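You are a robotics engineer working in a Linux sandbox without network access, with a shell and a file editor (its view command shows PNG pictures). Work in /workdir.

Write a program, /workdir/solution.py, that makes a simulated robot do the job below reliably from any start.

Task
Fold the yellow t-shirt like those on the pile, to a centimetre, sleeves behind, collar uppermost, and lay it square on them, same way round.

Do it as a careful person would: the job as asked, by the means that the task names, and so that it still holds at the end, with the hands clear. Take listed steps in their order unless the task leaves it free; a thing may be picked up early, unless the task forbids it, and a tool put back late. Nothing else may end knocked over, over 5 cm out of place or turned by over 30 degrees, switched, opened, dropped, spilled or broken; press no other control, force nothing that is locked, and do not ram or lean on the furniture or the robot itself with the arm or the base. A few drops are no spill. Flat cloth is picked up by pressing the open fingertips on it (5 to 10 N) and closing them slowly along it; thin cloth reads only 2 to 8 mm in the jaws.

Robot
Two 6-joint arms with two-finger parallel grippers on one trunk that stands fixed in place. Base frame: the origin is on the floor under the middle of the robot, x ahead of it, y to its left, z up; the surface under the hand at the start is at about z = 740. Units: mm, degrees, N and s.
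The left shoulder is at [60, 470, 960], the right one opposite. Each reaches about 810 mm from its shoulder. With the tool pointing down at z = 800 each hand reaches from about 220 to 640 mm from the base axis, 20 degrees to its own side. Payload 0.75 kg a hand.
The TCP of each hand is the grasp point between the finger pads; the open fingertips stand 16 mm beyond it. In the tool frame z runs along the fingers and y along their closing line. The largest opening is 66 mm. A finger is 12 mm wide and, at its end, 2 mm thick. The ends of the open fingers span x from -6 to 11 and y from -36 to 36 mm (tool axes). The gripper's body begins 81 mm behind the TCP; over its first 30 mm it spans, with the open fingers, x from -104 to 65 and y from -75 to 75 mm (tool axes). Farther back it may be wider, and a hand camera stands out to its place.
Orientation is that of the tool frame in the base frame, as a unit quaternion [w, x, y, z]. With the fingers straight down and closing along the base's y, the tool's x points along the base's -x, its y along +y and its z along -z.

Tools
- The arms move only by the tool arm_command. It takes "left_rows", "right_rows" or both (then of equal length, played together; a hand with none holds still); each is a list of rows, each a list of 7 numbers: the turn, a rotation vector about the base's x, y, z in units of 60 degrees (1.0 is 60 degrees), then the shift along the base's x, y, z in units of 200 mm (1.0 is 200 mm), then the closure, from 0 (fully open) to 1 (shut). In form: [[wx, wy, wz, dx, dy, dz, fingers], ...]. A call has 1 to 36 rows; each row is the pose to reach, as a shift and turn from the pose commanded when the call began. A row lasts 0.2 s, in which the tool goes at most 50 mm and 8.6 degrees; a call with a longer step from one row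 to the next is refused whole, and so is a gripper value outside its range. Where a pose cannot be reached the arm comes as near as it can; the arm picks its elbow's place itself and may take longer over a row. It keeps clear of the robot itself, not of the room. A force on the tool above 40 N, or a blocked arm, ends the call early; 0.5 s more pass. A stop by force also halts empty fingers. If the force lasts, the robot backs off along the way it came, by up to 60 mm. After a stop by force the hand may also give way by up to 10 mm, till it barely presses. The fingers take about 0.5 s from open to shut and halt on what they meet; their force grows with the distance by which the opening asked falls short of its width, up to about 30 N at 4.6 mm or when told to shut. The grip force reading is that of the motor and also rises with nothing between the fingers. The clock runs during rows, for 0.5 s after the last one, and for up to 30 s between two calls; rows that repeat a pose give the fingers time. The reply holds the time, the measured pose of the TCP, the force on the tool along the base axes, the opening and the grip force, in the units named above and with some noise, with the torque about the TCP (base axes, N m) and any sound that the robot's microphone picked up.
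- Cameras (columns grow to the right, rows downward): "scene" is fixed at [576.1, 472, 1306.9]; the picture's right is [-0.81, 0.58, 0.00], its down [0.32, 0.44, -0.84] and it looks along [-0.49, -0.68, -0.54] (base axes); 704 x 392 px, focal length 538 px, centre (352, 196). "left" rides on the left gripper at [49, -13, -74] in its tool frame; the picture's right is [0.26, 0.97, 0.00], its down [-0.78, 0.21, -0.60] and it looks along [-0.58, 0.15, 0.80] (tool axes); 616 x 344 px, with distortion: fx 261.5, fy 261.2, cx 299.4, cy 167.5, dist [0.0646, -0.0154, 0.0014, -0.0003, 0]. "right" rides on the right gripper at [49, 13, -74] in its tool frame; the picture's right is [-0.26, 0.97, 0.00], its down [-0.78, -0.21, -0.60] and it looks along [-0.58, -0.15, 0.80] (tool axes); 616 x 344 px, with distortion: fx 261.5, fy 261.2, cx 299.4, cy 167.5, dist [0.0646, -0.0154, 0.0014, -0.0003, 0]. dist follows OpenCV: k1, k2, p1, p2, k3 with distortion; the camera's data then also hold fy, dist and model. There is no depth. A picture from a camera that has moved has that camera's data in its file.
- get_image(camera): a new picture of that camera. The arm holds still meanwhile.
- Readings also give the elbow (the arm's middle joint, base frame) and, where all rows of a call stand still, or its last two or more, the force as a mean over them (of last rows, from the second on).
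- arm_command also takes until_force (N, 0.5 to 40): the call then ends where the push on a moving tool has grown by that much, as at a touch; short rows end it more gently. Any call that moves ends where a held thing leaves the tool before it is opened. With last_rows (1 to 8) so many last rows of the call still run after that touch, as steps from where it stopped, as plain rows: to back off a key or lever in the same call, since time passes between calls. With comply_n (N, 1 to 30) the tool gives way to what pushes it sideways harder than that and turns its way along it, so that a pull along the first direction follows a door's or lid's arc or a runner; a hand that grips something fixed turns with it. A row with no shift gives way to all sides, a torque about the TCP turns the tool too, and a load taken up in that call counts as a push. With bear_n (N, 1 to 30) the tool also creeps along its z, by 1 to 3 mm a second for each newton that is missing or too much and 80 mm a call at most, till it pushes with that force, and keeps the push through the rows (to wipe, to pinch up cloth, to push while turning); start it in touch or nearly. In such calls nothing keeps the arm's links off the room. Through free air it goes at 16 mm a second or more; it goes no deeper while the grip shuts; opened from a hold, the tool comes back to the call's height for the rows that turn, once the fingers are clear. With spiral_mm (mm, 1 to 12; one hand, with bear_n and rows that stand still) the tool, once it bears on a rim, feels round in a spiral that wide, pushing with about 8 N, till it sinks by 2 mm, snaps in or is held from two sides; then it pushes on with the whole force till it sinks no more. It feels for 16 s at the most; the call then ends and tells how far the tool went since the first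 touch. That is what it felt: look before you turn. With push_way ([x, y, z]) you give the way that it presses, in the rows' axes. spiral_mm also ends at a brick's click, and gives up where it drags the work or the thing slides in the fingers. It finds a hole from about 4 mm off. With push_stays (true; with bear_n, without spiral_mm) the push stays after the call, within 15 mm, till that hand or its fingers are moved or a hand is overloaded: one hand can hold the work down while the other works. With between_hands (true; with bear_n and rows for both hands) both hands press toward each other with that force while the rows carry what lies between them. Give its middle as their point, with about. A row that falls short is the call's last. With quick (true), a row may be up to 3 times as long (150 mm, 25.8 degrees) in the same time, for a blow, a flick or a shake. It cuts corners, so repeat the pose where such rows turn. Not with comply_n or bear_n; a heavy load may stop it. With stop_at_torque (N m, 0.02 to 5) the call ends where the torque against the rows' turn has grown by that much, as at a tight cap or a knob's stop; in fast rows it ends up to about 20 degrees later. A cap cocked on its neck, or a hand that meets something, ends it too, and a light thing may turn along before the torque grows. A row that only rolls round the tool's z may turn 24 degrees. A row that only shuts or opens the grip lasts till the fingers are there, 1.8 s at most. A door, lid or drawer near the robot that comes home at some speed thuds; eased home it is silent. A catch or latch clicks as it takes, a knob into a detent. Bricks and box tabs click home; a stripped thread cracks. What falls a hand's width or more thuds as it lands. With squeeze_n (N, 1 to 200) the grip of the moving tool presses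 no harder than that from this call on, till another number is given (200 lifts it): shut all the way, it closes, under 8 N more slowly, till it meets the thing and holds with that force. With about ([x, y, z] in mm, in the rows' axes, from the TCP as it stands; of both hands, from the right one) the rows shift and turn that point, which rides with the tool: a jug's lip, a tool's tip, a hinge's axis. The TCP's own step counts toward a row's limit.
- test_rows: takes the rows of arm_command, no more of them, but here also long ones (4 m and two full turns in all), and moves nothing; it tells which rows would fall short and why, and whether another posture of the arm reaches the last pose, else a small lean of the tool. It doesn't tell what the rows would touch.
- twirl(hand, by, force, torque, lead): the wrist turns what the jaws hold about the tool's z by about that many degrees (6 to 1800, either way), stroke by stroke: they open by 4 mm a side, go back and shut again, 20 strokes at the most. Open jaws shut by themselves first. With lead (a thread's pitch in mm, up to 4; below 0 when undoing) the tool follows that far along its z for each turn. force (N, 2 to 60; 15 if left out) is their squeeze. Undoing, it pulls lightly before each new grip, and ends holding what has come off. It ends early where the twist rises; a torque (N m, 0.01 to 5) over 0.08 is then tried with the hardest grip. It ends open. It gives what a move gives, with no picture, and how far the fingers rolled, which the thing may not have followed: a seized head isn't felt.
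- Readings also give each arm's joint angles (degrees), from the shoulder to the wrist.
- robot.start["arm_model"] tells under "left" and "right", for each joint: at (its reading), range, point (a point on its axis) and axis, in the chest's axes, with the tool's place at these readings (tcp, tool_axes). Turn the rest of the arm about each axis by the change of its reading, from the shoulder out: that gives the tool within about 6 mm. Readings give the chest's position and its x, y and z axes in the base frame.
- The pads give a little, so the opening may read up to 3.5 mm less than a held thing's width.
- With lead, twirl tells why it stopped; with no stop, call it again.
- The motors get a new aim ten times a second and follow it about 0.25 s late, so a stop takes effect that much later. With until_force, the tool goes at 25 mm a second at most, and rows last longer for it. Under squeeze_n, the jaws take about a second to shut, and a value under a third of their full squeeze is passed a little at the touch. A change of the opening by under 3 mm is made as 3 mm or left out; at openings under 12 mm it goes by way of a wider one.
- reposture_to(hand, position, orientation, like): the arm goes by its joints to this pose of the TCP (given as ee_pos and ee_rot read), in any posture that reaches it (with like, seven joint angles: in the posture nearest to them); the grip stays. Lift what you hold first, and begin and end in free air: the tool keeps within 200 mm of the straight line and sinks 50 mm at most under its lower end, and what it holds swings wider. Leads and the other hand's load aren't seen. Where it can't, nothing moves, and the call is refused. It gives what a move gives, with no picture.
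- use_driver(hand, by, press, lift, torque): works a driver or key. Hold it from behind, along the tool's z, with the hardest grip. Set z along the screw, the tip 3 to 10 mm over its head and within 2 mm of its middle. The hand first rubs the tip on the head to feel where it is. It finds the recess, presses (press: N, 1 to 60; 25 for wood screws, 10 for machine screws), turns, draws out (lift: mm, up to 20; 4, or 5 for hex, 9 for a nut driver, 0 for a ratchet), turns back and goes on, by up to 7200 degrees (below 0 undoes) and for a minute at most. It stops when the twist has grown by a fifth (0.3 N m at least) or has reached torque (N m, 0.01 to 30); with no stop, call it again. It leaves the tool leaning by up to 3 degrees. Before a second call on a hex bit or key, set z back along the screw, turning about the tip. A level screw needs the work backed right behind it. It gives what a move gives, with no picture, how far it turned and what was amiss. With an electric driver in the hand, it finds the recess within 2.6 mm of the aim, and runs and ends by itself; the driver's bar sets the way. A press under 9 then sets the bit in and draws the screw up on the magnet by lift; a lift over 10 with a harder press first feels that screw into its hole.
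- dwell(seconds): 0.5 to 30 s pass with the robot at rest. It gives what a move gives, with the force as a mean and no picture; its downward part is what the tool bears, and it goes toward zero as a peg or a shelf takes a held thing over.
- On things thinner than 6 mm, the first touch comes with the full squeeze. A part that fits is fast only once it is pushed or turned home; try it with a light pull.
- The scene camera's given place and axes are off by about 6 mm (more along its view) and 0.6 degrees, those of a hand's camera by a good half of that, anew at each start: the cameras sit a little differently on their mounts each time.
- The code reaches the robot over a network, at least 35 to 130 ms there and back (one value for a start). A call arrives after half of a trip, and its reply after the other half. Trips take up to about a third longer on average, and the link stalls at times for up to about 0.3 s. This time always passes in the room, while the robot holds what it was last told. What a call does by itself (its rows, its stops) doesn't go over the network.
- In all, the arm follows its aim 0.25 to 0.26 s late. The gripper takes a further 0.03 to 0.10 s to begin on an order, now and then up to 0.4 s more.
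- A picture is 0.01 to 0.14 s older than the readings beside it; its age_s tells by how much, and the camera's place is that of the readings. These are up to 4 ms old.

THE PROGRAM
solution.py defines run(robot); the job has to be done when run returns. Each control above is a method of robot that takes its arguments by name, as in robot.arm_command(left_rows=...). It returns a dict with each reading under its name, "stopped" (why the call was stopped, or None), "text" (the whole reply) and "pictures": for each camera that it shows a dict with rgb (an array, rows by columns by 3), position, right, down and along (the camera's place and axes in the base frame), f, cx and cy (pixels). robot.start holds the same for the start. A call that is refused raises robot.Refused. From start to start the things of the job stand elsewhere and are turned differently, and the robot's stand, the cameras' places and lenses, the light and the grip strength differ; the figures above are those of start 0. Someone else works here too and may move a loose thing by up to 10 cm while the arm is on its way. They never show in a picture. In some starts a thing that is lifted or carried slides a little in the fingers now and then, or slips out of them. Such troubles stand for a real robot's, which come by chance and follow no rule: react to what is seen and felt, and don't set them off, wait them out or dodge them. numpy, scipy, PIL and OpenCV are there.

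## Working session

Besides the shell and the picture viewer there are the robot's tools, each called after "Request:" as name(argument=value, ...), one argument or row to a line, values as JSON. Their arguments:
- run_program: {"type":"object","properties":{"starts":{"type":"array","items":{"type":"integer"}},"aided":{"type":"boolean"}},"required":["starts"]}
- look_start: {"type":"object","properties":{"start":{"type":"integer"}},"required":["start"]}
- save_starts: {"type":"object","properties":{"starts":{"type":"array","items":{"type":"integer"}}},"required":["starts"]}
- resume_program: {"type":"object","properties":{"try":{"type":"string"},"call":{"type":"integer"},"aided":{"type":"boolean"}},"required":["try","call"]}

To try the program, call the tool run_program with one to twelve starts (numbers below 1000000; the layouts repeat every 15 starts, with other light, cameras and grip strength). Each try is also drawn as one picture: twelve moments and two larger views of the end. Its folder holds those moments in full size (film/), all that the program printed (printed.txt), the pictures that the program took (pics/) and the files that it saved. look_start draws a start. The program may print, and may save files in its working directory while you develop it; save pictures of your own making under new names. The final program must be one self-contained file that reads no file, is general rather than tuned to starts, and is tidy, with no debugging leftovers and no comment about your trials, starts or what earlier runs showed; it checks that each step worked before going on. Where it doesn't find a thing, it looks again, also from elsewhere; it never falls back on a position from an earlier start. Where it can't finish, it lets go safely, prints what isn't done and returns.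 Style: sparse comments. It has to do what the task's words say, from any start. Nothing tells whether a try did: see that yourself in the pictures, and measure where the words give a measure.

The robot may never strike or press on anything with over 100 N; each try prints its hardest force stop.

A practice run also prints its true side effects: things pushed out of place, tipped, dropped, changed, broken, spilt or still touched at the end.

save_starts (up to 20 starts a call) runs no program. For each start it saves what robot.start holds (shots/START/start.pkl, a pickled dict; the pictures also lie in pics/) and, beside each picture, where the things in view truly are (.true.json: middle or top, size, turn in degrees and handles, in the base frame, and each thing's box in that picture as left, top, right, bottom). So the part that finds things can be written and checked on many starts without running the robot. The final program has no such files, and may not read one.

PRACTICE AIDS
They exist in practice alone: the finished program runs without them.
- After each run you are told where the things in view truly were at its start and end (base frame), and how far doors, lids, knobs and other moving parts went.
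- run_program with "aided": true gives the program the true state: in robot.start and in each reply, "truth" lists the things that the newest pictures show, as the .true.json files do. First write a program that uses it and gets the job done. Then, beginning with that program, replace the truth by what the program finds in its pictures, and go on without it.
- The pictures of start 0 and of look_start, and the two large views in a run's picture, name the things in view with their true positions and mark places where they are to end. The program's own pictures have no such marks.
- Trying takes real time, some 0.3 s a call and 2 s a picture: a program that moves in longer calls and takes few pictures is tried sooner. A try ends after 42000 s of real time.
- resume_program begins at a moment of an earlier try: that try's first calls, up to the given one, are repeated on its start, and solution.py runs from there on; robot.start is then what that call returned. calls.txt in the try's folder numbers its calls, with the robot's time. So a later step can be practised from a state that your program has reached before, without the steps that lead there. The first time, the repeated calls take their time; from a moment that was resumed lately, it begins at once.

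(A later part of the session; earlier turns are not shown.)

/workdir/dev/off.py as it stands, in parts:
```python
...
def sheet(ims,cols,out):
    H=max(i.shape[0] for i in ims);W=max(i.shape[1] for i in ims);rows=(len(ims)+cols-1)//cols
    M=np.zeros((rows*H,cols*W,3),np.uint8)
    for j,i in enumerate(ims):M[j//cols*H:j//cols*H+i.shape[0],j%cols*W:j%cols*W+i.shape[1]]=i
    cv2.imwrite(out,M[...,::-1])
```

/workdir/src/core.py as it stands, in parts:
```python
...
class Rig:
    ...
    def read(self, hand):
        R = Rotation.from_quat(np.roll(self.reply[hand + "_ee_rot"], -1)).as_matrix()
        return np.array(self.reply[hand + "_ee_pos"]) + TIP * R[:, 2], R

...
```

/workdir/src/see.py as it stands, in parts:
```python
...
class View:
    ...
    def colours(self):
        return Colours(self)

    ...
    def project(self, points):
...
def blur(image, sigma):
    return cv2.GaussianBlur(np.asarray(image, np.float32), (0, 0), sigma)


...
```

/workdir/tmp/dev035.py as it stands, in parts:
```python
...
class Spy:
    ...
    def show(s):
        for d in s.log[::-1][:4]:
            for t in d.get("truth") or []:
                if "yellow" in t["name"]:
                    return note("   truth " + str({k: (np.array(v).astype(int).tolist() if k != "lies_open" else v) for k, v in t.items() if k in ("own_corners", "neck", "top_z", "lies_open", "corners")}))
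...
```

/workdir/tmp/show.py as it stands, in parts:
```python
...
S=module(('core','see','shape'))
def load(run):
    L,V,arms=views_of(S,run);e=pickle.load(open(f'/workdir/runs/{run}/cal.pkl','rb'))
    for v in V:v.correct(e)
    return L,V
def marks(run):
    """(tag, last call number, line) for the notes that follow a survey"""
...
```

View /workdir/tmp/a.png

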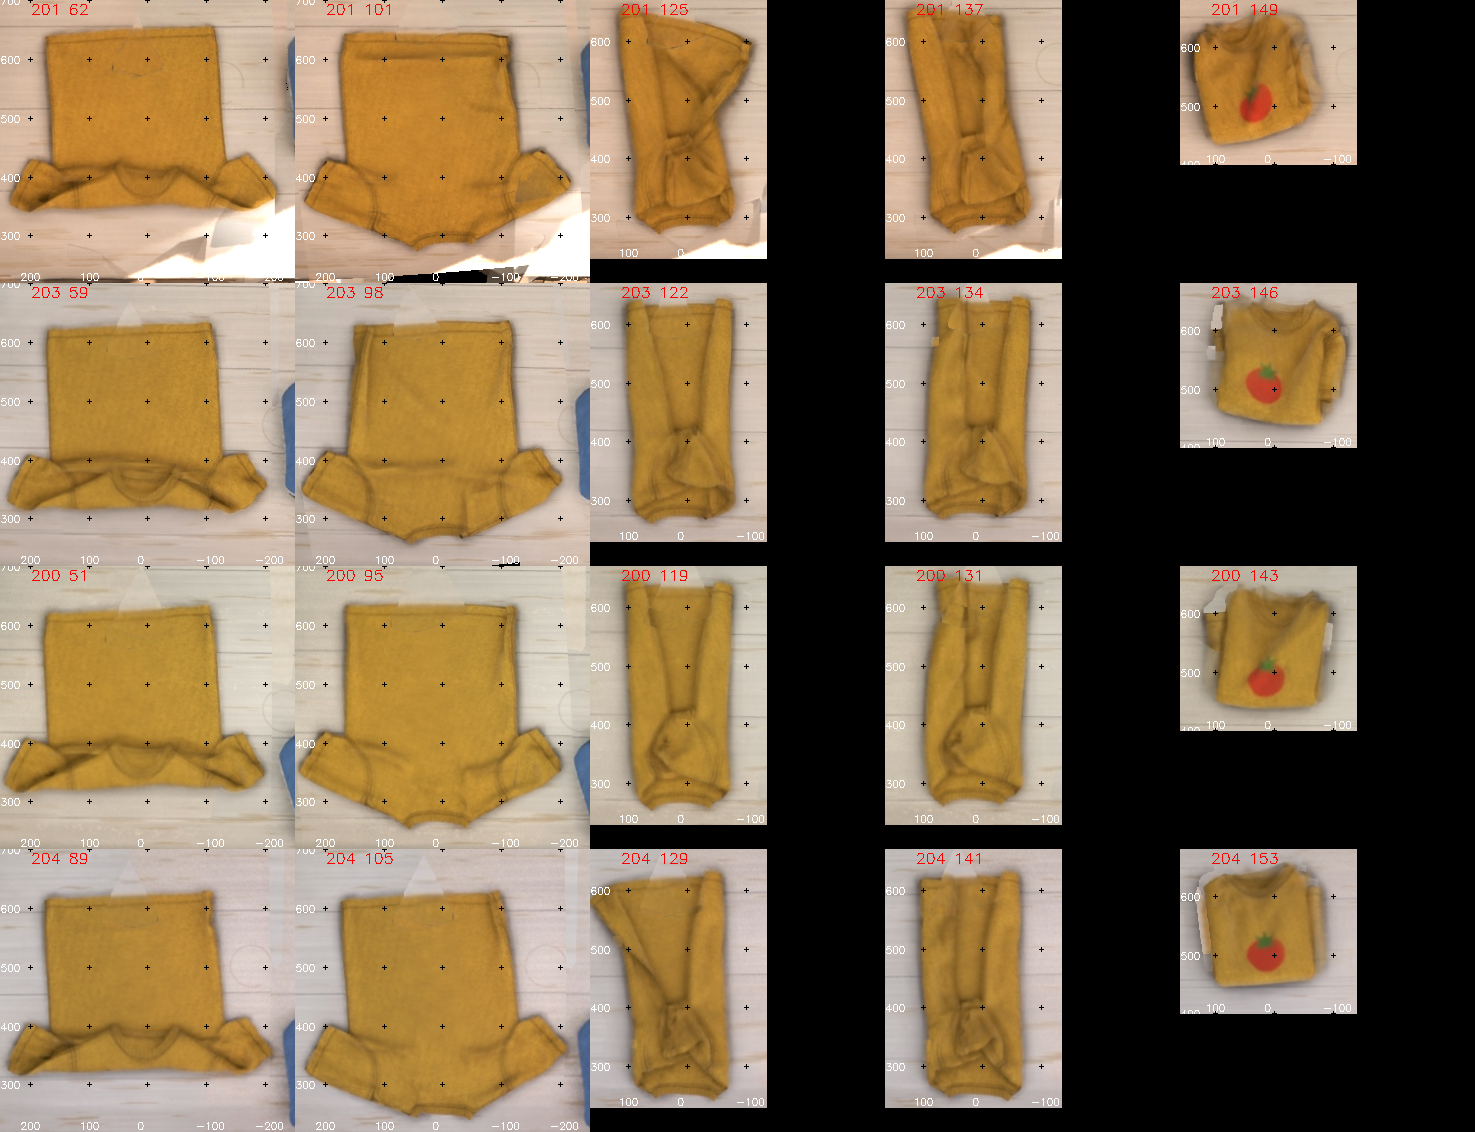

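```bash
cd /workdir; python - <<'E'
exec(open('/workdir/tmp/show.py').read().split("if __name__")[0])
run='037_start201';L,V=load(run);M=marks(run);ims=[]
n=[m for m in M if m[0]=='widths'][0][1]
for v in [v for v in V if n-3<=v.n<=n+2 and v.camera!='scene']:
    im=v.rgb.copy();c=cv2.findContours(np.uint8(v.colours.yellow>.6),cv2.RETR_LIST,cv2.CHAIN_APPROX_NONE)[0];cv2.drawContours(im,c,-1,(0,160,0),1);ims.append(im)
    for p in((360,-170),(340,-150),(370,-200),(310,-170),(400,-170),(300,-200)):
        q=v.project(np.array([[*p,744.]]))[0].round().astype(int)
        if 0<=q[0]<616 and 0<=q[1]<344:print(v.camera,p,v.rgb[q[1],q[0]],v.colours.yellow[q[1],q[0]].round(2),end=' | ')
    print()
sheet(ims,2,'/workdir/tmp/a.png')
E
cat > tmp/flatq.py <<'E'
import glob,re,sys,json,numpy as np
num=lambda l:[float(x) for x in re.findall(r'-?\d+\.?\d*',re.sub(r'float64','',l))]
M=json.load(open('tmp/remeas.json'));R=[]
for d in sorted(sum((glob.glob(f'runs/{r}_*') for r in sys.argv[1:]),[])):
    N=open(d+'/notes.txt').read().split('\n');st=[l for l in N if l.startswith('STACK')]
    if not st:continue
    W=M[d[5:]]['W']+4 if d[5:] in M else num(st[0])[3]
    fl=[num(l) for l in N if l.startswith('flat')];hw=[num(l)[0] for l in N if l.startswith('hemwidth')];sh=[num(l) for l in N if l.startswith('short')];sl=[num(l) for l in N if l.startswith('sleeve')]
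    w=[np.array(num(l)).reshape(2,6) for l in N if l.startswith('widths')]
    R.append((fl[-1][3],f"{d[14:]} gap {fl[-1][3]} n{len(fl)} hw {hw[-1] if hw else 0:.0f} short {int(sh[-1][0])} {int(sh[-1][1])},{int(sh[-1][2])} w {sl[0][1]:.0f},{sl[1][1]:.0f} end {sl[0][3]:.0f},{sl[1][3]:.0f} crease {w[0][0,1:3].mean():.0f},{w[1][1,1:3].mean():.0f} sum {w[1][:,1:3].mean(1).sum():.0f} W {W:.0f}"))
for r in sorted(R):print(r[1])
E
python tmp/flatq.py 034 035 036 037
```

```text
left (360, -170) [159 107  41] 1.02 | left (340, -150) [166 119  57] 0.7 | left (370, -200) [153 106  50] 0.76 | left (310, -170) [241 228 220] -0.1 | left (400, -170) [156 107  39] 1.04 | left (300, -200) [243 227 220] -0.1 | 
right (360, -170) [131  92  30] 1.13 | right (340, -150) [154 110  46] 0.95 | right (370, -200) [138  99  47] 0.79 | right (310, -170) [231 228 223] -0.1 | right (400, -170) [129  87  28] 1.19 | right (300, -200) [231 227 222] -0.1 | 
left (360, -170) [78 63 54] 0.06 | left (340, -150) [79 63 56] 0.04 | left (370, -200) [74 62 52] 0.04 | left (310, -170) [181 155 138] -0.02 | left (400, -170) [75 66 53] 0.06 | left (300, -200) [250 231 204] -0.02 | 
right (360, -170) [130  88  35] 1.03 | right (340, -150) [133  96  46] 0.76 | right (370, -200) [125  94  49] 0.67 | right (310, -170) [155 138 125] -0.01 | right (400, -170) [123  85  27] 1.16 | right (300, -200) [196 175 153] 0.01 | 
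171 gap 1.5 n1 hw 282 short 3 3,4 w 180,177 end -18,-21 crease 82,80 sum 162 W 186
188 gap 1.7 n1 hw 288 short 1 4,3 w 183,175 end -23,-18 crease 80,80 sum 156 W 175
191 gap 1.9 n2 hw 280 short 3 1,1 w 184,176 end -23,-18 crease 78,81 sum 158 W 184
178 gap 2.0 n1 hw 282 short 3 4,2 w 182,175 end -25,-22 crease 76,78 sum 154 W 171
162 gap 2.2 n1 hw 278 short 3 3,0 w 181,181 end -20,-22 crease 80,80 sum 159 W 175
172 gap 2.3 n1 hw 280 short 3 1,-4 w 180,186 end -18,-22 crease 77,80 sum 156 W 183
205 gap 2.3 n2 hw 280 short 3 2,3 w 183,177 end -21,-14 crease 76,78 sum 156 W 169
195 gap 2.4 n2 hw 276 short 3 3,0 w 173,187 end -9,-40 crease 82,75 sum 157 W 176
196 gap 2.4 n1 hw 282 short 3 9,3 w 178,184 end -15,-32 crease 81,78 sum 157 W 172
202 gap 2.5 n2 hw 286 short 3 8,2 w 185,178 end -24,-17 crease 76,84 sum 162 W 179
198 gap 2.6 n1 hw 276 short 3 7,1 w 184,176 end -23,-20 crease 80,77 sum 158 W 183
208 gap 2.7 n1 hw 284 short 3 1,-2 w 182,169 end -20,-7 crease 78,86 sum 164 W 183
177 gap 2.8 n2 hw 284 short 1 -4,3 w 181,181 end -25,-35 crease 80,76 sum 149 W 161
164 gap 2.9 n2 hw 280 short 1 2,7 w 183,182 end -22,-16 crease 77,86 sum 160 W 191
176 gap 2.9 n2 hw 282 short 3 12,2 w 184,182 end -29,-25 crease 73,83 sum 156 W 175
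184 gap 3.0 n1 hw 275 short 3 4,8 w 182,177 end -25,-29 crease 78,72 sum 149 W 175
197 gap 3.0 n2 hw 282 short 1 7,9 w 182,183 end -21,-23 crease 76,78 sum 150 W 162
186 gap 3.1 n2 hw 276 short 1 10,3 w 183,181 end -22,-26 crease 79,78 sum 157 W 187
189 gap 3.1 n2 hw 282 short 1 11,4 w 185,173 end -24,-22 crease 82,75 sum 155 W 170
200 gap 3.1 n2 hw 280 short 1 11,3 w 184,171 end -23,-9 crease 78,82 sum 160 W 180
167 gap 3.3 n1 hw 271 short 1 4,9 w 183,171 end -22,-5 crease 79,84 sum 162 W 199
174 gap 3.4 n1 hw 268 short 1 4,9 w 179,184 end -22,-40 crease 80,74 sum 153 W 179
199 gap 3.4 n1 hw 286 short 3 5,3 w 179,182 end -17,-26 crease 79,82 sum 158 W 179
207 gap 3.4 n1 hw 276 short 1 13,5 w 179,184 end -16,-39 crease 84,67 sum 155 W 179
190 gap 3.5 n2 hw 280 short 3 9,5 w 181,182 end -19,-27 crease 79,75 sum 154 W 168
194 gap 3.6 n2 hw 278 short 3 -1,4 w 181,178 end -20,-25 crease 80,76 sum 157 W 180
169 gap 3.7 n2 hw 276 short 1 12,3 w 179,179 end -17,-12 crease 76,85 sum 160 W 189
180 gap 3.7 n1 hw 272 short 3 10,5 w 181,172 end -24,-10 crease 72,76 sum 149 W 192
181 gap 3.7 n1 hw 280 short 3 11,7 w 175,180 end -16,-35 crease 80,70 sum 146 W 170
192 gap 3.7 n2 hw 282 short 3 3,6 w 180,188 end -18,-36 crease 79,75 sum 152 W 166
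168 gap 3.8 n1 hw 276 short 3 10,2 w 182,185 end -21,-21 crease 78,84 sum 160 W 192
182 gap 3.8 n1 hw 282 short 3 11,6 w 183,173 end -27,-16 crease 74,80 sum 153 W 181
173 gap 3.9 n2 hw 280 short 3 0,11 w 182,182 end -21,-17 crease 78,82 sum 156 W 177
166 gap 4.0 n2 hw 280 short 3 8,2 w 181,177 end -20,-14 crease 79,82 sum 158 W 177
175 gap 4.1 n2 hw 280 short 1 12,5 w 187,184 end -32,-25 crease 70,73 sum 150 W 173
163 gap 4.3 n1 hw 272 short 1 9,11 w 181,177 end -20,-5 crease 75,83 sum 158 W 180
165 gap 4.5 n1 hw 272 short 3 13,-1 w 180,176 end -18,-6 crease 76,86 sum 162 W 190
170 gap 4.5 n1 hw 272 short 1 15,6 w 177,185 end -15,-30 crease 82,80 sum 160 W 195
187 gap 4.5 n2 hw 276 short 1 1,9 w 178,184 end -15,-26 crease 77,83 sum 157 W 183
204 gap 4.5 n1 hw 274 short 3 12,4 w 179,179 end -17,-18 crease 76,78 sum 154 W 190
185 gap 4.6 n2 hw 278 short 1 8,9 w 179,184 end -22,-35 crease 77,72 sum 154 W 178
206 gap 4.7 n2 hw 281 short 3 7,5 w 185,179 end -25,-17 crease 76,82 sum 156 W 185
179 gap 5.2 n1 hw 270 short 3 13,8 w 177,177 end -20,-20 crease 73,75 sum 153 W 172
209 gap 5.3 n2 hw 272 short 3 0,1 w 185,176 end -24,-21 crease 80,81 sum 157 W 177
193 gap 5.6 n2 hw 282 short 1 12,5 w 187,175 end -27,-18 crease 79,76 sum 152 W 169
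201 gap 6.3 n2 hw 278 short 1 13,5 w 182,149 end -21,1 crease 74,74 sum 148 W 194
183 gap 6.7 n1 hw 274 short 1 15,12 w 169,183 end -9,-39 crease 80,66 sum 148 W 161
203 gap 7.8 n2 hw 262 short 1 9,17 w 185,172 end -24,-4 crease 73,87 sum 160 W 207
```

View /workdir/tmp/a.png

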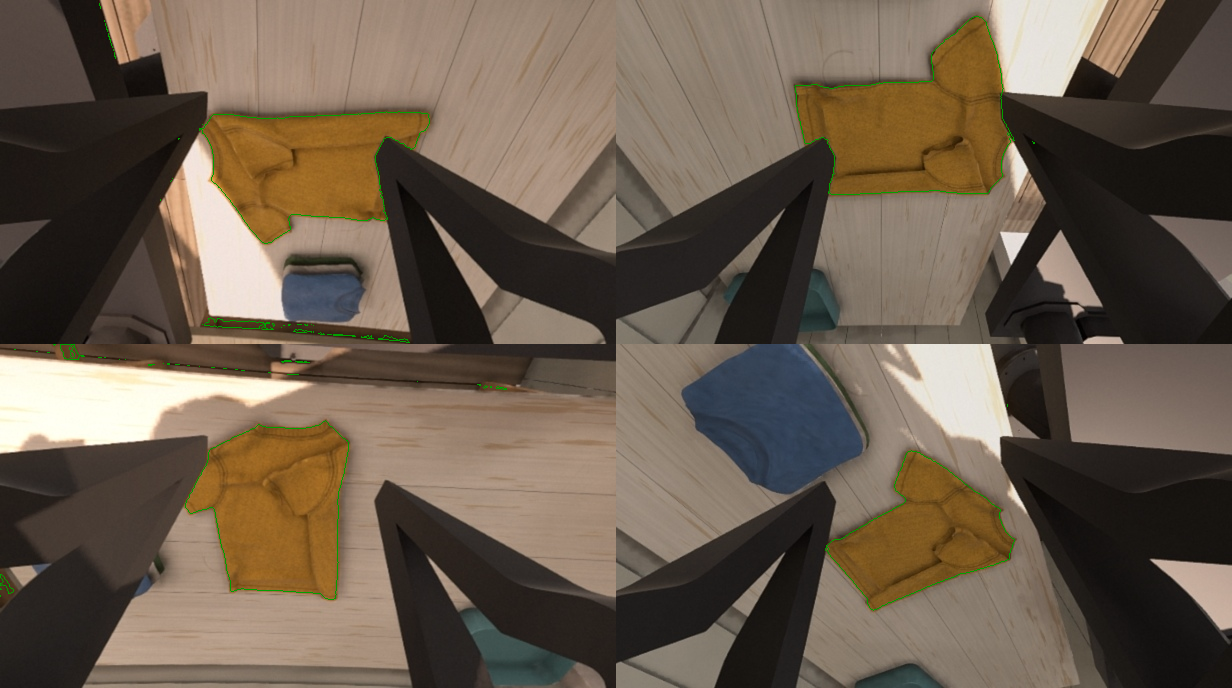

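```bash
cd /workdir; python - <<'E'
exec(open('/workdir/tmp/show.py').read().split("if __name__")[0])
ims=[]
def dim(v):
    rgb=S.blur(v.rgb,0.6)+4;light=rgb.mean(-1);bare=(light>0.7*np.percentile(light,90))&(np.ptp(np.log(rgb),axis=-1)<0.45)
    white=np.percentile(rgb[bare] if bare.any() else rgb.reshape(-1,3),60,axis=0);glare=np.clip((white.min()-240)/15,0,1)
    return S.blur(rgb/white,1).max(-1)<0.62+0.15*glare
for run,cam in(('037_start201','left'),('036_start193','left'),('033_start130','left'),('033_start130','right'),('037_start206','right'),('036_start189','left')):
    L,V=load(run);M=marks(run)
    n=[m for m in M if m[0]=='widths'][0][1];first=[v for v in V if v.camera==cam][:4];F=np.all([dim(v) for v in first],0)
    v=[v for v in V if n-3<=v.n<=n+2 and v.camera==cam][-1]
    im=v.rgb.copy();cv2.drawContours(im,cv2.findContours(np.uint8(v.colours.clear<.5),cv2.RETR_LIST,cv2.CHAIN_APPROX_NONE)[0],-1,(255,0,255),1)
    cv2.drawContours(im,cv2.findContours(np.uint8(F),cv2.RETR_LIST,cv2.CHAIN_APPROX_NONE)[0],-1,(0,255,255),1);ims.append(im)
sheet(ims,2,'/workdir/tmp/a.png')
E
cat > tmp/reg5.py <<'E'
import glob,re,sys,json,numpy as np
num=lambda l:[float(x) for x in re.findall(r'-?\d+\.?\d*',re.sub(r'float64','',l))]
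M=json.load(open('tmp/remeas.json'));R=[]
np.set_printoptions(suppress=True,linewidth=170)
for d in sorted(sum((glob.glob(f'runs/{r}_*') for r in sys.argv[1:]),[])):
    N=open(d+'/notes.txt').read().split('\n');st=[l for l in N if l.startswith('STACK')]
    if not st or d[-3:] in('130','201','203','183'):continue
    W=M[d[5:]]['W']+4 if d[5:] in M else num(st[0])[3]
    sl=[num(l) for l in N if l.startswith('sleeve')];w=[np.array(num(l)).reshape(2,6) for l in N if l.startswith('widths')]
    up=w[-1][:,1:3].mean(1).sum();hem=w[-1][:,4:6].mean(1).sum()
    R.append(dict(W=W,L=num(st[0])[2],wl=sl[0][1]-181,wr=sl[1][1]-179,sl=sl[0][2]-16,sr=sl[1][2]-22,el=sl[0][3]+21,er=sl[1][3]+22,cl=w[0][0,1:3].mean()-78,cr=w[1][1,1:3].mean()-78,sum=w[1][:,1:3].mean(1).sum()-156,up=up-156,over=max(hem-up,0),hem=hem-150,mid=w[-1][:,3].sum()-156,top=w[-1][:,0].sum()-156,ur=sl[1][0]-123,
      gap=[num(l) for l in N if l.startswith('flat')][-1][3]-3.5,hw=[num(l)[0] for l in N if l.startswith('hemwidth')][-1]-278 if any(l.startswith('hemwidth') for l in N) else 0))
def reg(y,f):
    f=f.split();X=np.array([[1]+[r[k] for k in f] for r in R]);Y=np.array([r[y] for r in R]);b=np.linalg.lstsq(X,Y,rcond=None)[0];s=np.sqrt(((X@b-Y)**2).sum()/(len(R)-len(b)));se=s*np.sqrt(np.diag(np.linalg.inv(X.T@X)))
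    print(y,'= %.1f'%b[0],*['%+.2f(%.2f)%s'%(x,e,k) for x,e,k in zip(b[1:],se[1:],f)],'sd %.1f -> %.1f'%(Y.std(),s))
print(len(R))
for y,f in(('cl','wl el'),('cl','wl el sl'),('cr','wr er'),('cr','wr er sr cl'),('sum','wr er cl'),('sum','wr er cl sr ur'),('sum','wl el wr er'),('W','up over'),('W','up over er'),('W','up over er wr el wl'),('W','up over er gap hw'),('W','up over er mid top hem'),('W','er wr cl over'),('W','er wr el wl over')):reg(y,f)
E
python tmp/reg5.py 033 034 035 036 037
```

```text
55
cl = -0.4 +0.51(0.15)wl +0.64(0.11)el sd 2.9 -> 2.3
cl = -0.4 +0.44(0.16)wl +0.61(0.11)el +0.13(0.08)sl sd 2.9 -> 2.3
cr = 0.2 +0.77(0.12)wr +0.62(0.06)er sd 5.1 -> 3.1
cr = 0.3 +0.82(0.12)wr +0.64(0.07)er -0.18(0.10)sr +0.17(0.17)cl sd 5.1 -> 3.0
sum = -0.5 +0.73(0.12)wr +0.59(0.07)er +0.80(0.16)cl sd 4.4 -> 3.0
sum = -0.3 +0.72(0.12)wr +0.56(0.07)er +0.77(0.17)cl -0.15(0.10)sr +0.04(0.09)ur sd 4.4 -> 3.0
sum = -0.6 +0.19(0.25)wl +0.33(0.17)el +0.54(0.14)wr +0.42(0.08)er sd 4.4 -> 3.6
W = 175.0 +1.20(0.17)up +1.30(0.18)over sd 9.1 -> 5.6
W = 175.1 +1.12(0.18)up +1.27(0.18)over +0.10(0.10)er sd 9.1 -> 5.6
W = 175.5 +1.02(0.22)up +1.30(0.19)over +0.25(0.15)er +0.28(0.25)wr -0.13(0.28)el -0.32(0.41)wl sd 9.1 -> 5.7
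W = 175.7 +1.15(0.18)up +1.11(0.20)over +0.09(0.10)er +0.93(0.81)gap -0.30(0.22)hw sd 9.1 -> 5.5
W = 175.2 +0.82(0.37)up +1.34(0.32)over +0.08(0.11)er +0.31(0.30)mid +0.15(0.17)top -0.14(0.18)hem sd 9.1 -> 5.7
W = 176.1 +0.80(0.16)er +1.03(0.26)wr +0.71(0.35)cl +1.23(0.21)over sd 9.1 -> 6.5
W = 176.2 +0.65(0.14)er +0.83(0.27)wr +0.26(0.32)el -0.00(0.48)wl +1.18(0.22)over sd 9.1 -> 6.8
```

View /workdir/tmp/a.png

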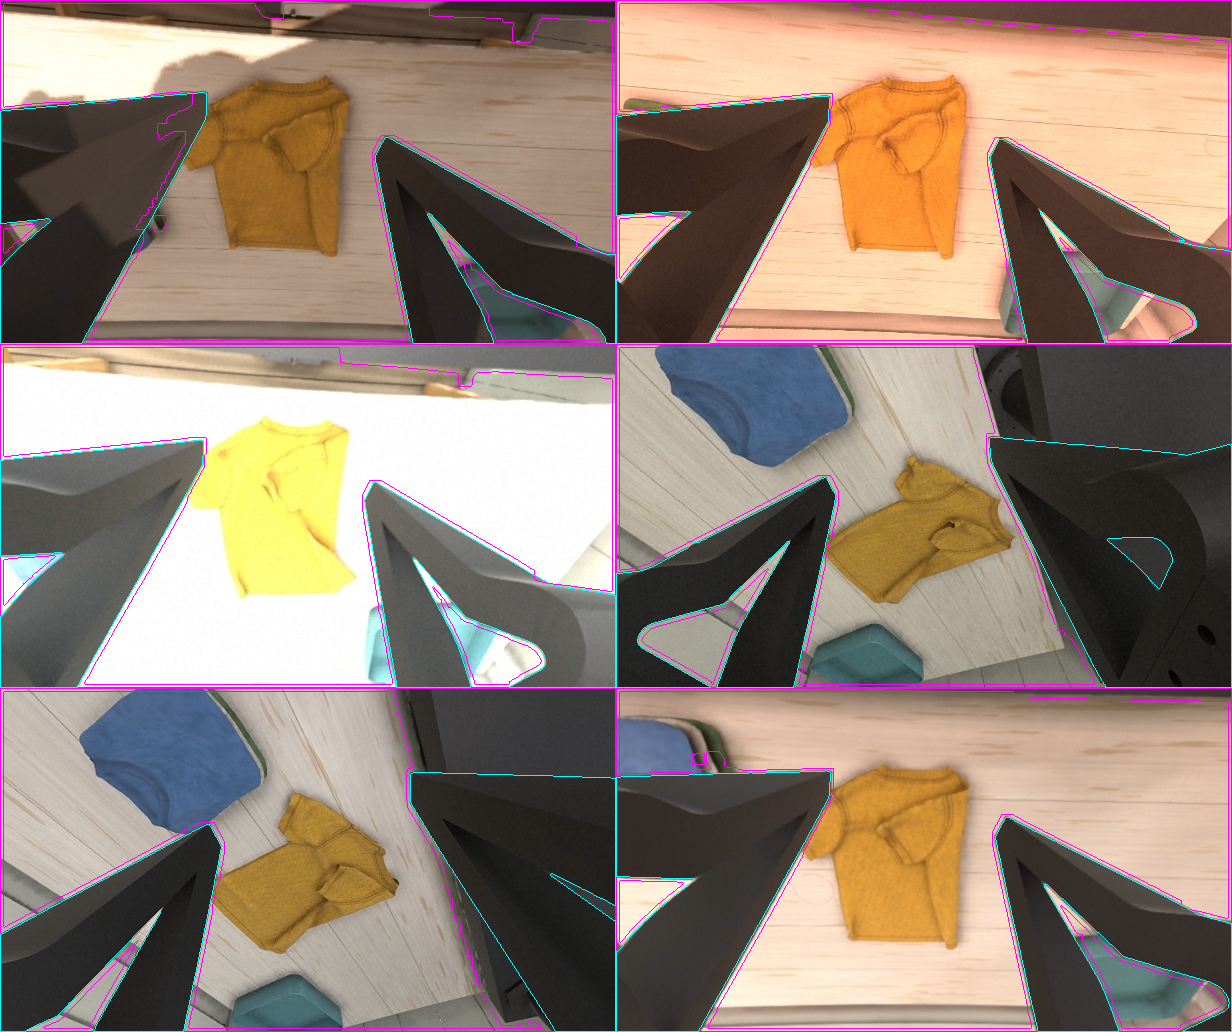

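```bash
cd /workdir; wc -l src/*.py; cat mk.sh; cat src/core.py
```

```text
  250 src/core.py
   81 src/dbg.py
  504 src/job.py
  111 src/prim.py
  101 src/push.py
  147 src/see.py
  191 src/shape.py
    4 src/var.py
 1389 total
cd /workdir/src
if [ "$1" = final ]; then cat core.py see.py shape.py prim.py push.py job.py | grep -v '#D$' > ../solution.py
else cat core.py see.py shape.py prim.py push.py job.py dbg.py var.py > ../solution.py; fi
"""Folds the yellow t-shirt and lays it on the pile.

The shirt is spread face down, its sleeves and sides are folded onto its back, and its shoulders are laid over onto
the hem. The pile is slid aside for room, then into reach of both hands, and at the end back to its place.
Lengths are in mm and angles in degrees; heights are counted from the table.
"""
import functools
import itertools
import re

import cv2
import numpy as np
from scipy import ndimage, optimize
from scipy.spatial.transform import Rotation

HANDS = ("left", "right")
SIDE = {"left": 1, "right": -1}
TABLE = 740.0
UP = np.array([0.0, 0.0, 1.0])
TIP = 16.0
JAW = 66.0
SAG = 6.0


class Trouble(Exception):
    pass


def unit(v):
    v = np.asarray(v, float)
    return v / (np.linalg.norm(v, axis=-1, keepdims=True) + 1e-9)


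def heading(deg):
    return np.array([np.cos(np.radians(deg)), np.sin(np.radians(deg))])


def bearing(v):
    return np.degrees(np.arctan2(v[1], v[0]))


def wrap(deg):
    return (deg + 180) % 360 - 180


def at(xy, height):
    return np.array([xy[0], xy[1], TABLE + height])


def turn(rotvec_deg):
    return Rotation.from_rotvec(rotvec_deg, degrees=True).as_matrix()


def turn_between(a, b):
    return Rotation.from_matrix(b @ a.T).as_rotvec(degrees=True)


def tool(yaw, lean=0.0):
    """Fingers down, closing across the heading yaw, with their tips swung ahead by lean."""
    return turn([0, 0, yaw]) @ turn([0, -lean, 0]) @ np.diag([-1.0, 1.0, -1.0])


class Arm:
    """Reach and calibration of one arm. Poses are those of the point between the fingertips."""

    def __init__(self, hand, start):
        model = start["arm_model"][hand]
        points = np.array(model["point"]) + start["chest position"]
        self.side, self.shoulder = SIDE[hand], points[1]
        self.upper = np.linalg.norm(points[3] - points[1])
        self.fore = np.linalg.norm(points[5] - points[3])
        self.length = np.linalg.norm(np.array(model["tcp"]) - model["point"][5]) + TIP
        self.offsets = np.zeros(6)

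    def chain(self, tip, R):
        """Joint axes, points on them, and the room left to the arm's limits (about mm)."""
        wrist = tip - self.length * R[:, 2]
        d = wrist - self.shoulder
        span, out = np.linalg.norm(d), unit(d * [1, 1, 0])
        a, b = self.upper, self.fore
        bend = np.arccos(np.clip((a * a + span * span - b * b) / (2 * a * span), -1, 1))
        drop = np.arctan2(d @ out, d[2]) - bend
        elbow = self.shoulder + a * (np.sin(drop) * out + np.cos(drop) * UP)
        across, forearm = np.cross(UP, out), unit(wrist - elbow)
        hinge = unit(np.cross(forearm, R[:, 2]))
        pitch = np.degrees(np.arccos(np.clip(forearm @ R[:, 2], -1, 1)))
        roll = np.degrees(np.arccos(np.clip(hinge @ R[:, 1], -1, 1)))
        trunk = np.interp(tip[2] - TABLE, (45, 75, 120, 200), (240 + 90 * R[0, 2], 212, 205, 120))
        room = min(a + b - 6 - span, 3 * (80 - np.degrees(drop)), 3 * (123 - pitch), 3 * (pitch - 15),
                   3 * (165 - roll), d @ out - 90, tip[0] - trunk)
        axes = np.array([UP, across, across, forearm, hinge, R[:, 2]])
        return axes, np.array([self.shoulder, self.shoulder, elbow, wrist, wrist, wrist]), room

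    def room(self, tip, R):
        return self.chain(tip, R)[2]

    def error(self, tip, R):
        """Turn (degrees) and shift from the read pose to the true one."""
        axes, points, _ = self.chain(tip, R)
        return self.offsets @ axes, np.radians(self.offsets) @ np.cross(axes, tip - points)

    def reachable(self, tip, R, need=8.0):
        """R, leaned from or to the shoulder as far as it takes to reach tip."""
        axis = np.cross(unit((tip - self.shoulder) * [1, 1, 0]), UP)
        tried = []
        for deg in sorted(range(-30, 62, 2), key=abs):
            Q = turn(axis * deg) @ R
            tried.append((self.room(tip, Q), Q))
            if tried[-1][0] >= need:
                break
        return max(tried, key=lambda t: t[0])[1]


class Rig:
    """Moves both hands along paths given as true fingertip poses."""

    def __init__(self, robot):
        self.robot = robot
        self.reply = robot.start
        self.arms = {h: Arm(h, robot.start) for h in HANDS}
        self.told = {h: self.read(h) for h in HANDS}
        self.goal = {h: self.pose(h) for h in HANDS}
        self.trim = {h: np.zeros(3) for h in HANDS}
        self.closure = {h: float(np.clip(1 - self.opening(h) / JAW, 0, 1)) for h in HANDS}
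        self.errors, self.unsure = np.zeros(len(View.SPREAD)), set()
        self.dazzled, self.sightings = [], []

    def adopt(self, errors):
        self.errors = errors
        for h in HANDS:
            self.arms[h].offsets = errors[View.ERRORS[h]][:6]
            self.goal[h] = self.pose(h)

    def realign(self, views, height):
        """Sets the dazzled cameras by the shirt's outline, and gives the views back corrected."""
        others = [v for v in views if v.camera not in self.dazzled]
        if self.dazzled and others:
            shirt = find_shirt(others, height)
            self.sightings += [Sighting(v, shirt, height) for v in views if v.camera in self.dazzled]
            self.adopt(match_outlines(self.sightings, self.errors))
        return [v.correct(self.errors) for v in views]

    def read(self, hand):
        R = Rotation.from_quat(np.roll(self.reply[hand + "_ee_rot"], -1)).as_matrix()
        return np.array(self.reply[hand + "_ee_pos"]) + TIP * R[:, 2], R

    def pose(self, hand):
        tip, R = self.read(hand)
        spin, shift = self.arms[hand].error(tip, R)
        return tip + shift, turn(spin) @ R

    def tip(self, hand):
        return self.pose(hand)[0]

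    def opening(self, hand):
        return self.reply[hand + "_opening"]

    def holds(self, hand):
        return self.closure[hand] > 0.9 and self.opening(hand) > 0.8

    def force(self, hand):
        return np.array(self.reply[hand + "_contact_force"])

    def aim(self, hand, tip, R):
        R = self.arms[hand].reachable(tip, R)
        spin, shift = self.arms[hand].error(tip, R)
        return tip - shift + self.trim[hand], turn(-spin) @ R

    def follow(self, paths, speed=45.0):
        """paths: hand -> waypoints (tip, R, closure), passed together; None keeps a value."""
        aims, closure = [], dict(self.closure)
        for i in range(max(map(len, paths.values()))):
            legs = {}
            for h, path in paths.items():
                begin = (*self.goal[h], closure[h])
                given = (*path[min(i, len(path) - 1)], None, None)
                end = [old if new is None else new for old, new in zip(begin, given)]
                legs[h] = begin, end, turn_between(begin[1], end[1])
                self.goal[h], closure[h] = (np.array(end[0], float), end[1]), end[2]
            steps = max(max(np.linalg.norm(e[0] - b[0]) / speed, np.linalg.norm(w) / 8) for b, e, w in legs.values())
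            for u in np.linspace(0, 1, max(1, int(np.ceil(steps - 1e-6))) + 1)[1:]:
                aims.append({h: (*self.aim(h, b[0] + u * (e[0] - b[0]), turn(u * w) @ b[1]), b[2] + u * (e[2] - b[2]))
                             for h, (b, e, w) in legs.items()})
        while aims:
            rows, reached = self._rows(aims)
            done = self._send(rows)
            if self.reply["stopped"]:
                self.goal.update({h: self.pose(h) for h in paths})
                self.forget_error()
                raise Trouble(re.split(r"[;(]", self.reply["stopped"].split(": ", 1)[-1])[0].strip())
            aims = aims[max(1, reached[done - 1]):]

    def _rows(self, aims):
        """The next call's rows, in steps short enough, and how many aims each row has reached."""
        rows, reached = [{h: (*self.told[h], self.closure[h]) for h in aims[0]}], []
        for count, aim in enumerate(aims):
            last = rows[-1]
            spins = {h: turn_between(last[h][1], aim[h][1]) for h in aim}
            parts = int(np.ceil(max(max((np.linalg.norm(aim[h][0] - last[h][0]) + 2.5) / 49.5,
                                        np.linalg.norm(spins[h]) / 8.5) for h in aim)))
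            for u in np.linspace(0, 1, parts + 1)[1:]:
                rows.append({h: (tip + u * (aim[h][0] - tip), turn(u * spins[h]) @ R, c + u * (aim[h][2] - c))
                             for h, (tip, R, c) in last.items()})
                reached.append(count + (u == 1))
        return rows[1:37], reached

    def _send(self, rows):
        """Plays the rows and tells how many of them were done."""
        call = {}
        for h in rows[0]:
            tip0, R0 = self.told[h]
            call[h + "_rows"] = [[*map(float, turn_between(R0, R) / 60),
                                  *map(float, (tip - tip0 - TIP * (R - R0)[:, 2]) / 200),
                                  float(np.clip(closure, 0, 1))] for tip, R, closure in (row[h] for row in rows)]
        self.reply = self.robot.arm_command(**call)
        cut = re.search(r"(?:stopped in|out of reach).*?row (\d+)", self.reply["text"])
        done = int(np.clip(int(cut.group(1)), 1, len(rows))) if cut else len(rows)
        for h, (tip, R, closure) in rows[done - 1].items():
            if self.reply["stopped"] or f"{h} hand out of reach" in self.reply["text"]:
                tip, R = self.read(h)
                tip = tip + SAG * UP * (not self.reply["stopped"])
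                self.unsure.add(h)
            self.told[h], self.closure[h] = (tip, R), closure
        return done

    def resync(self):
        """Sets the commanded pose anew, as it isn't known after a stop or a row that fell short. For free air only."""
        for h in sorted(self.unsure):
            tip, R = self.told[h]
            try:
                self.reply = self.robot.reposture_to(
                    hand=h, position=(tip - TIP * R[:, 2]).tolist(), like=list(self.reply[h + "_joint angles"]),
                    orientation=np.roll(Rotation.from_matrix(R).as_quat(), 1).tolist())
                self.unsure.remove(h)
                note("resync", h, (self.read(h)[0] - tip).round(), self.reply["text"][:80].replace("\n", " "))  #D
            except self.robot.Refused as why:
                print(f"resync: {why}")

    def take_up_error(self, hands, gain=0.8):
        """Lets the next aims make up for how far the hands rest beside their goals."""
        for h in hands:
            self.trim[h][:2] = np.clip(self.trim[h] + gain * (self.goal[h][0] - self.tip(h)), -25, 25)[:2]

    def forget_error(self):
        self.trim = {h: np.zeros(3) for h in HANDS}

    def view(self, camera):
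        picture = self.robot.get_image(camera=camera)["pictures"][camera]
        mount = (self.arms[camera], self.read(camera)) if camera in HANDS else ()
        return View(camera, picture, *mount).correct(self.errors)
```

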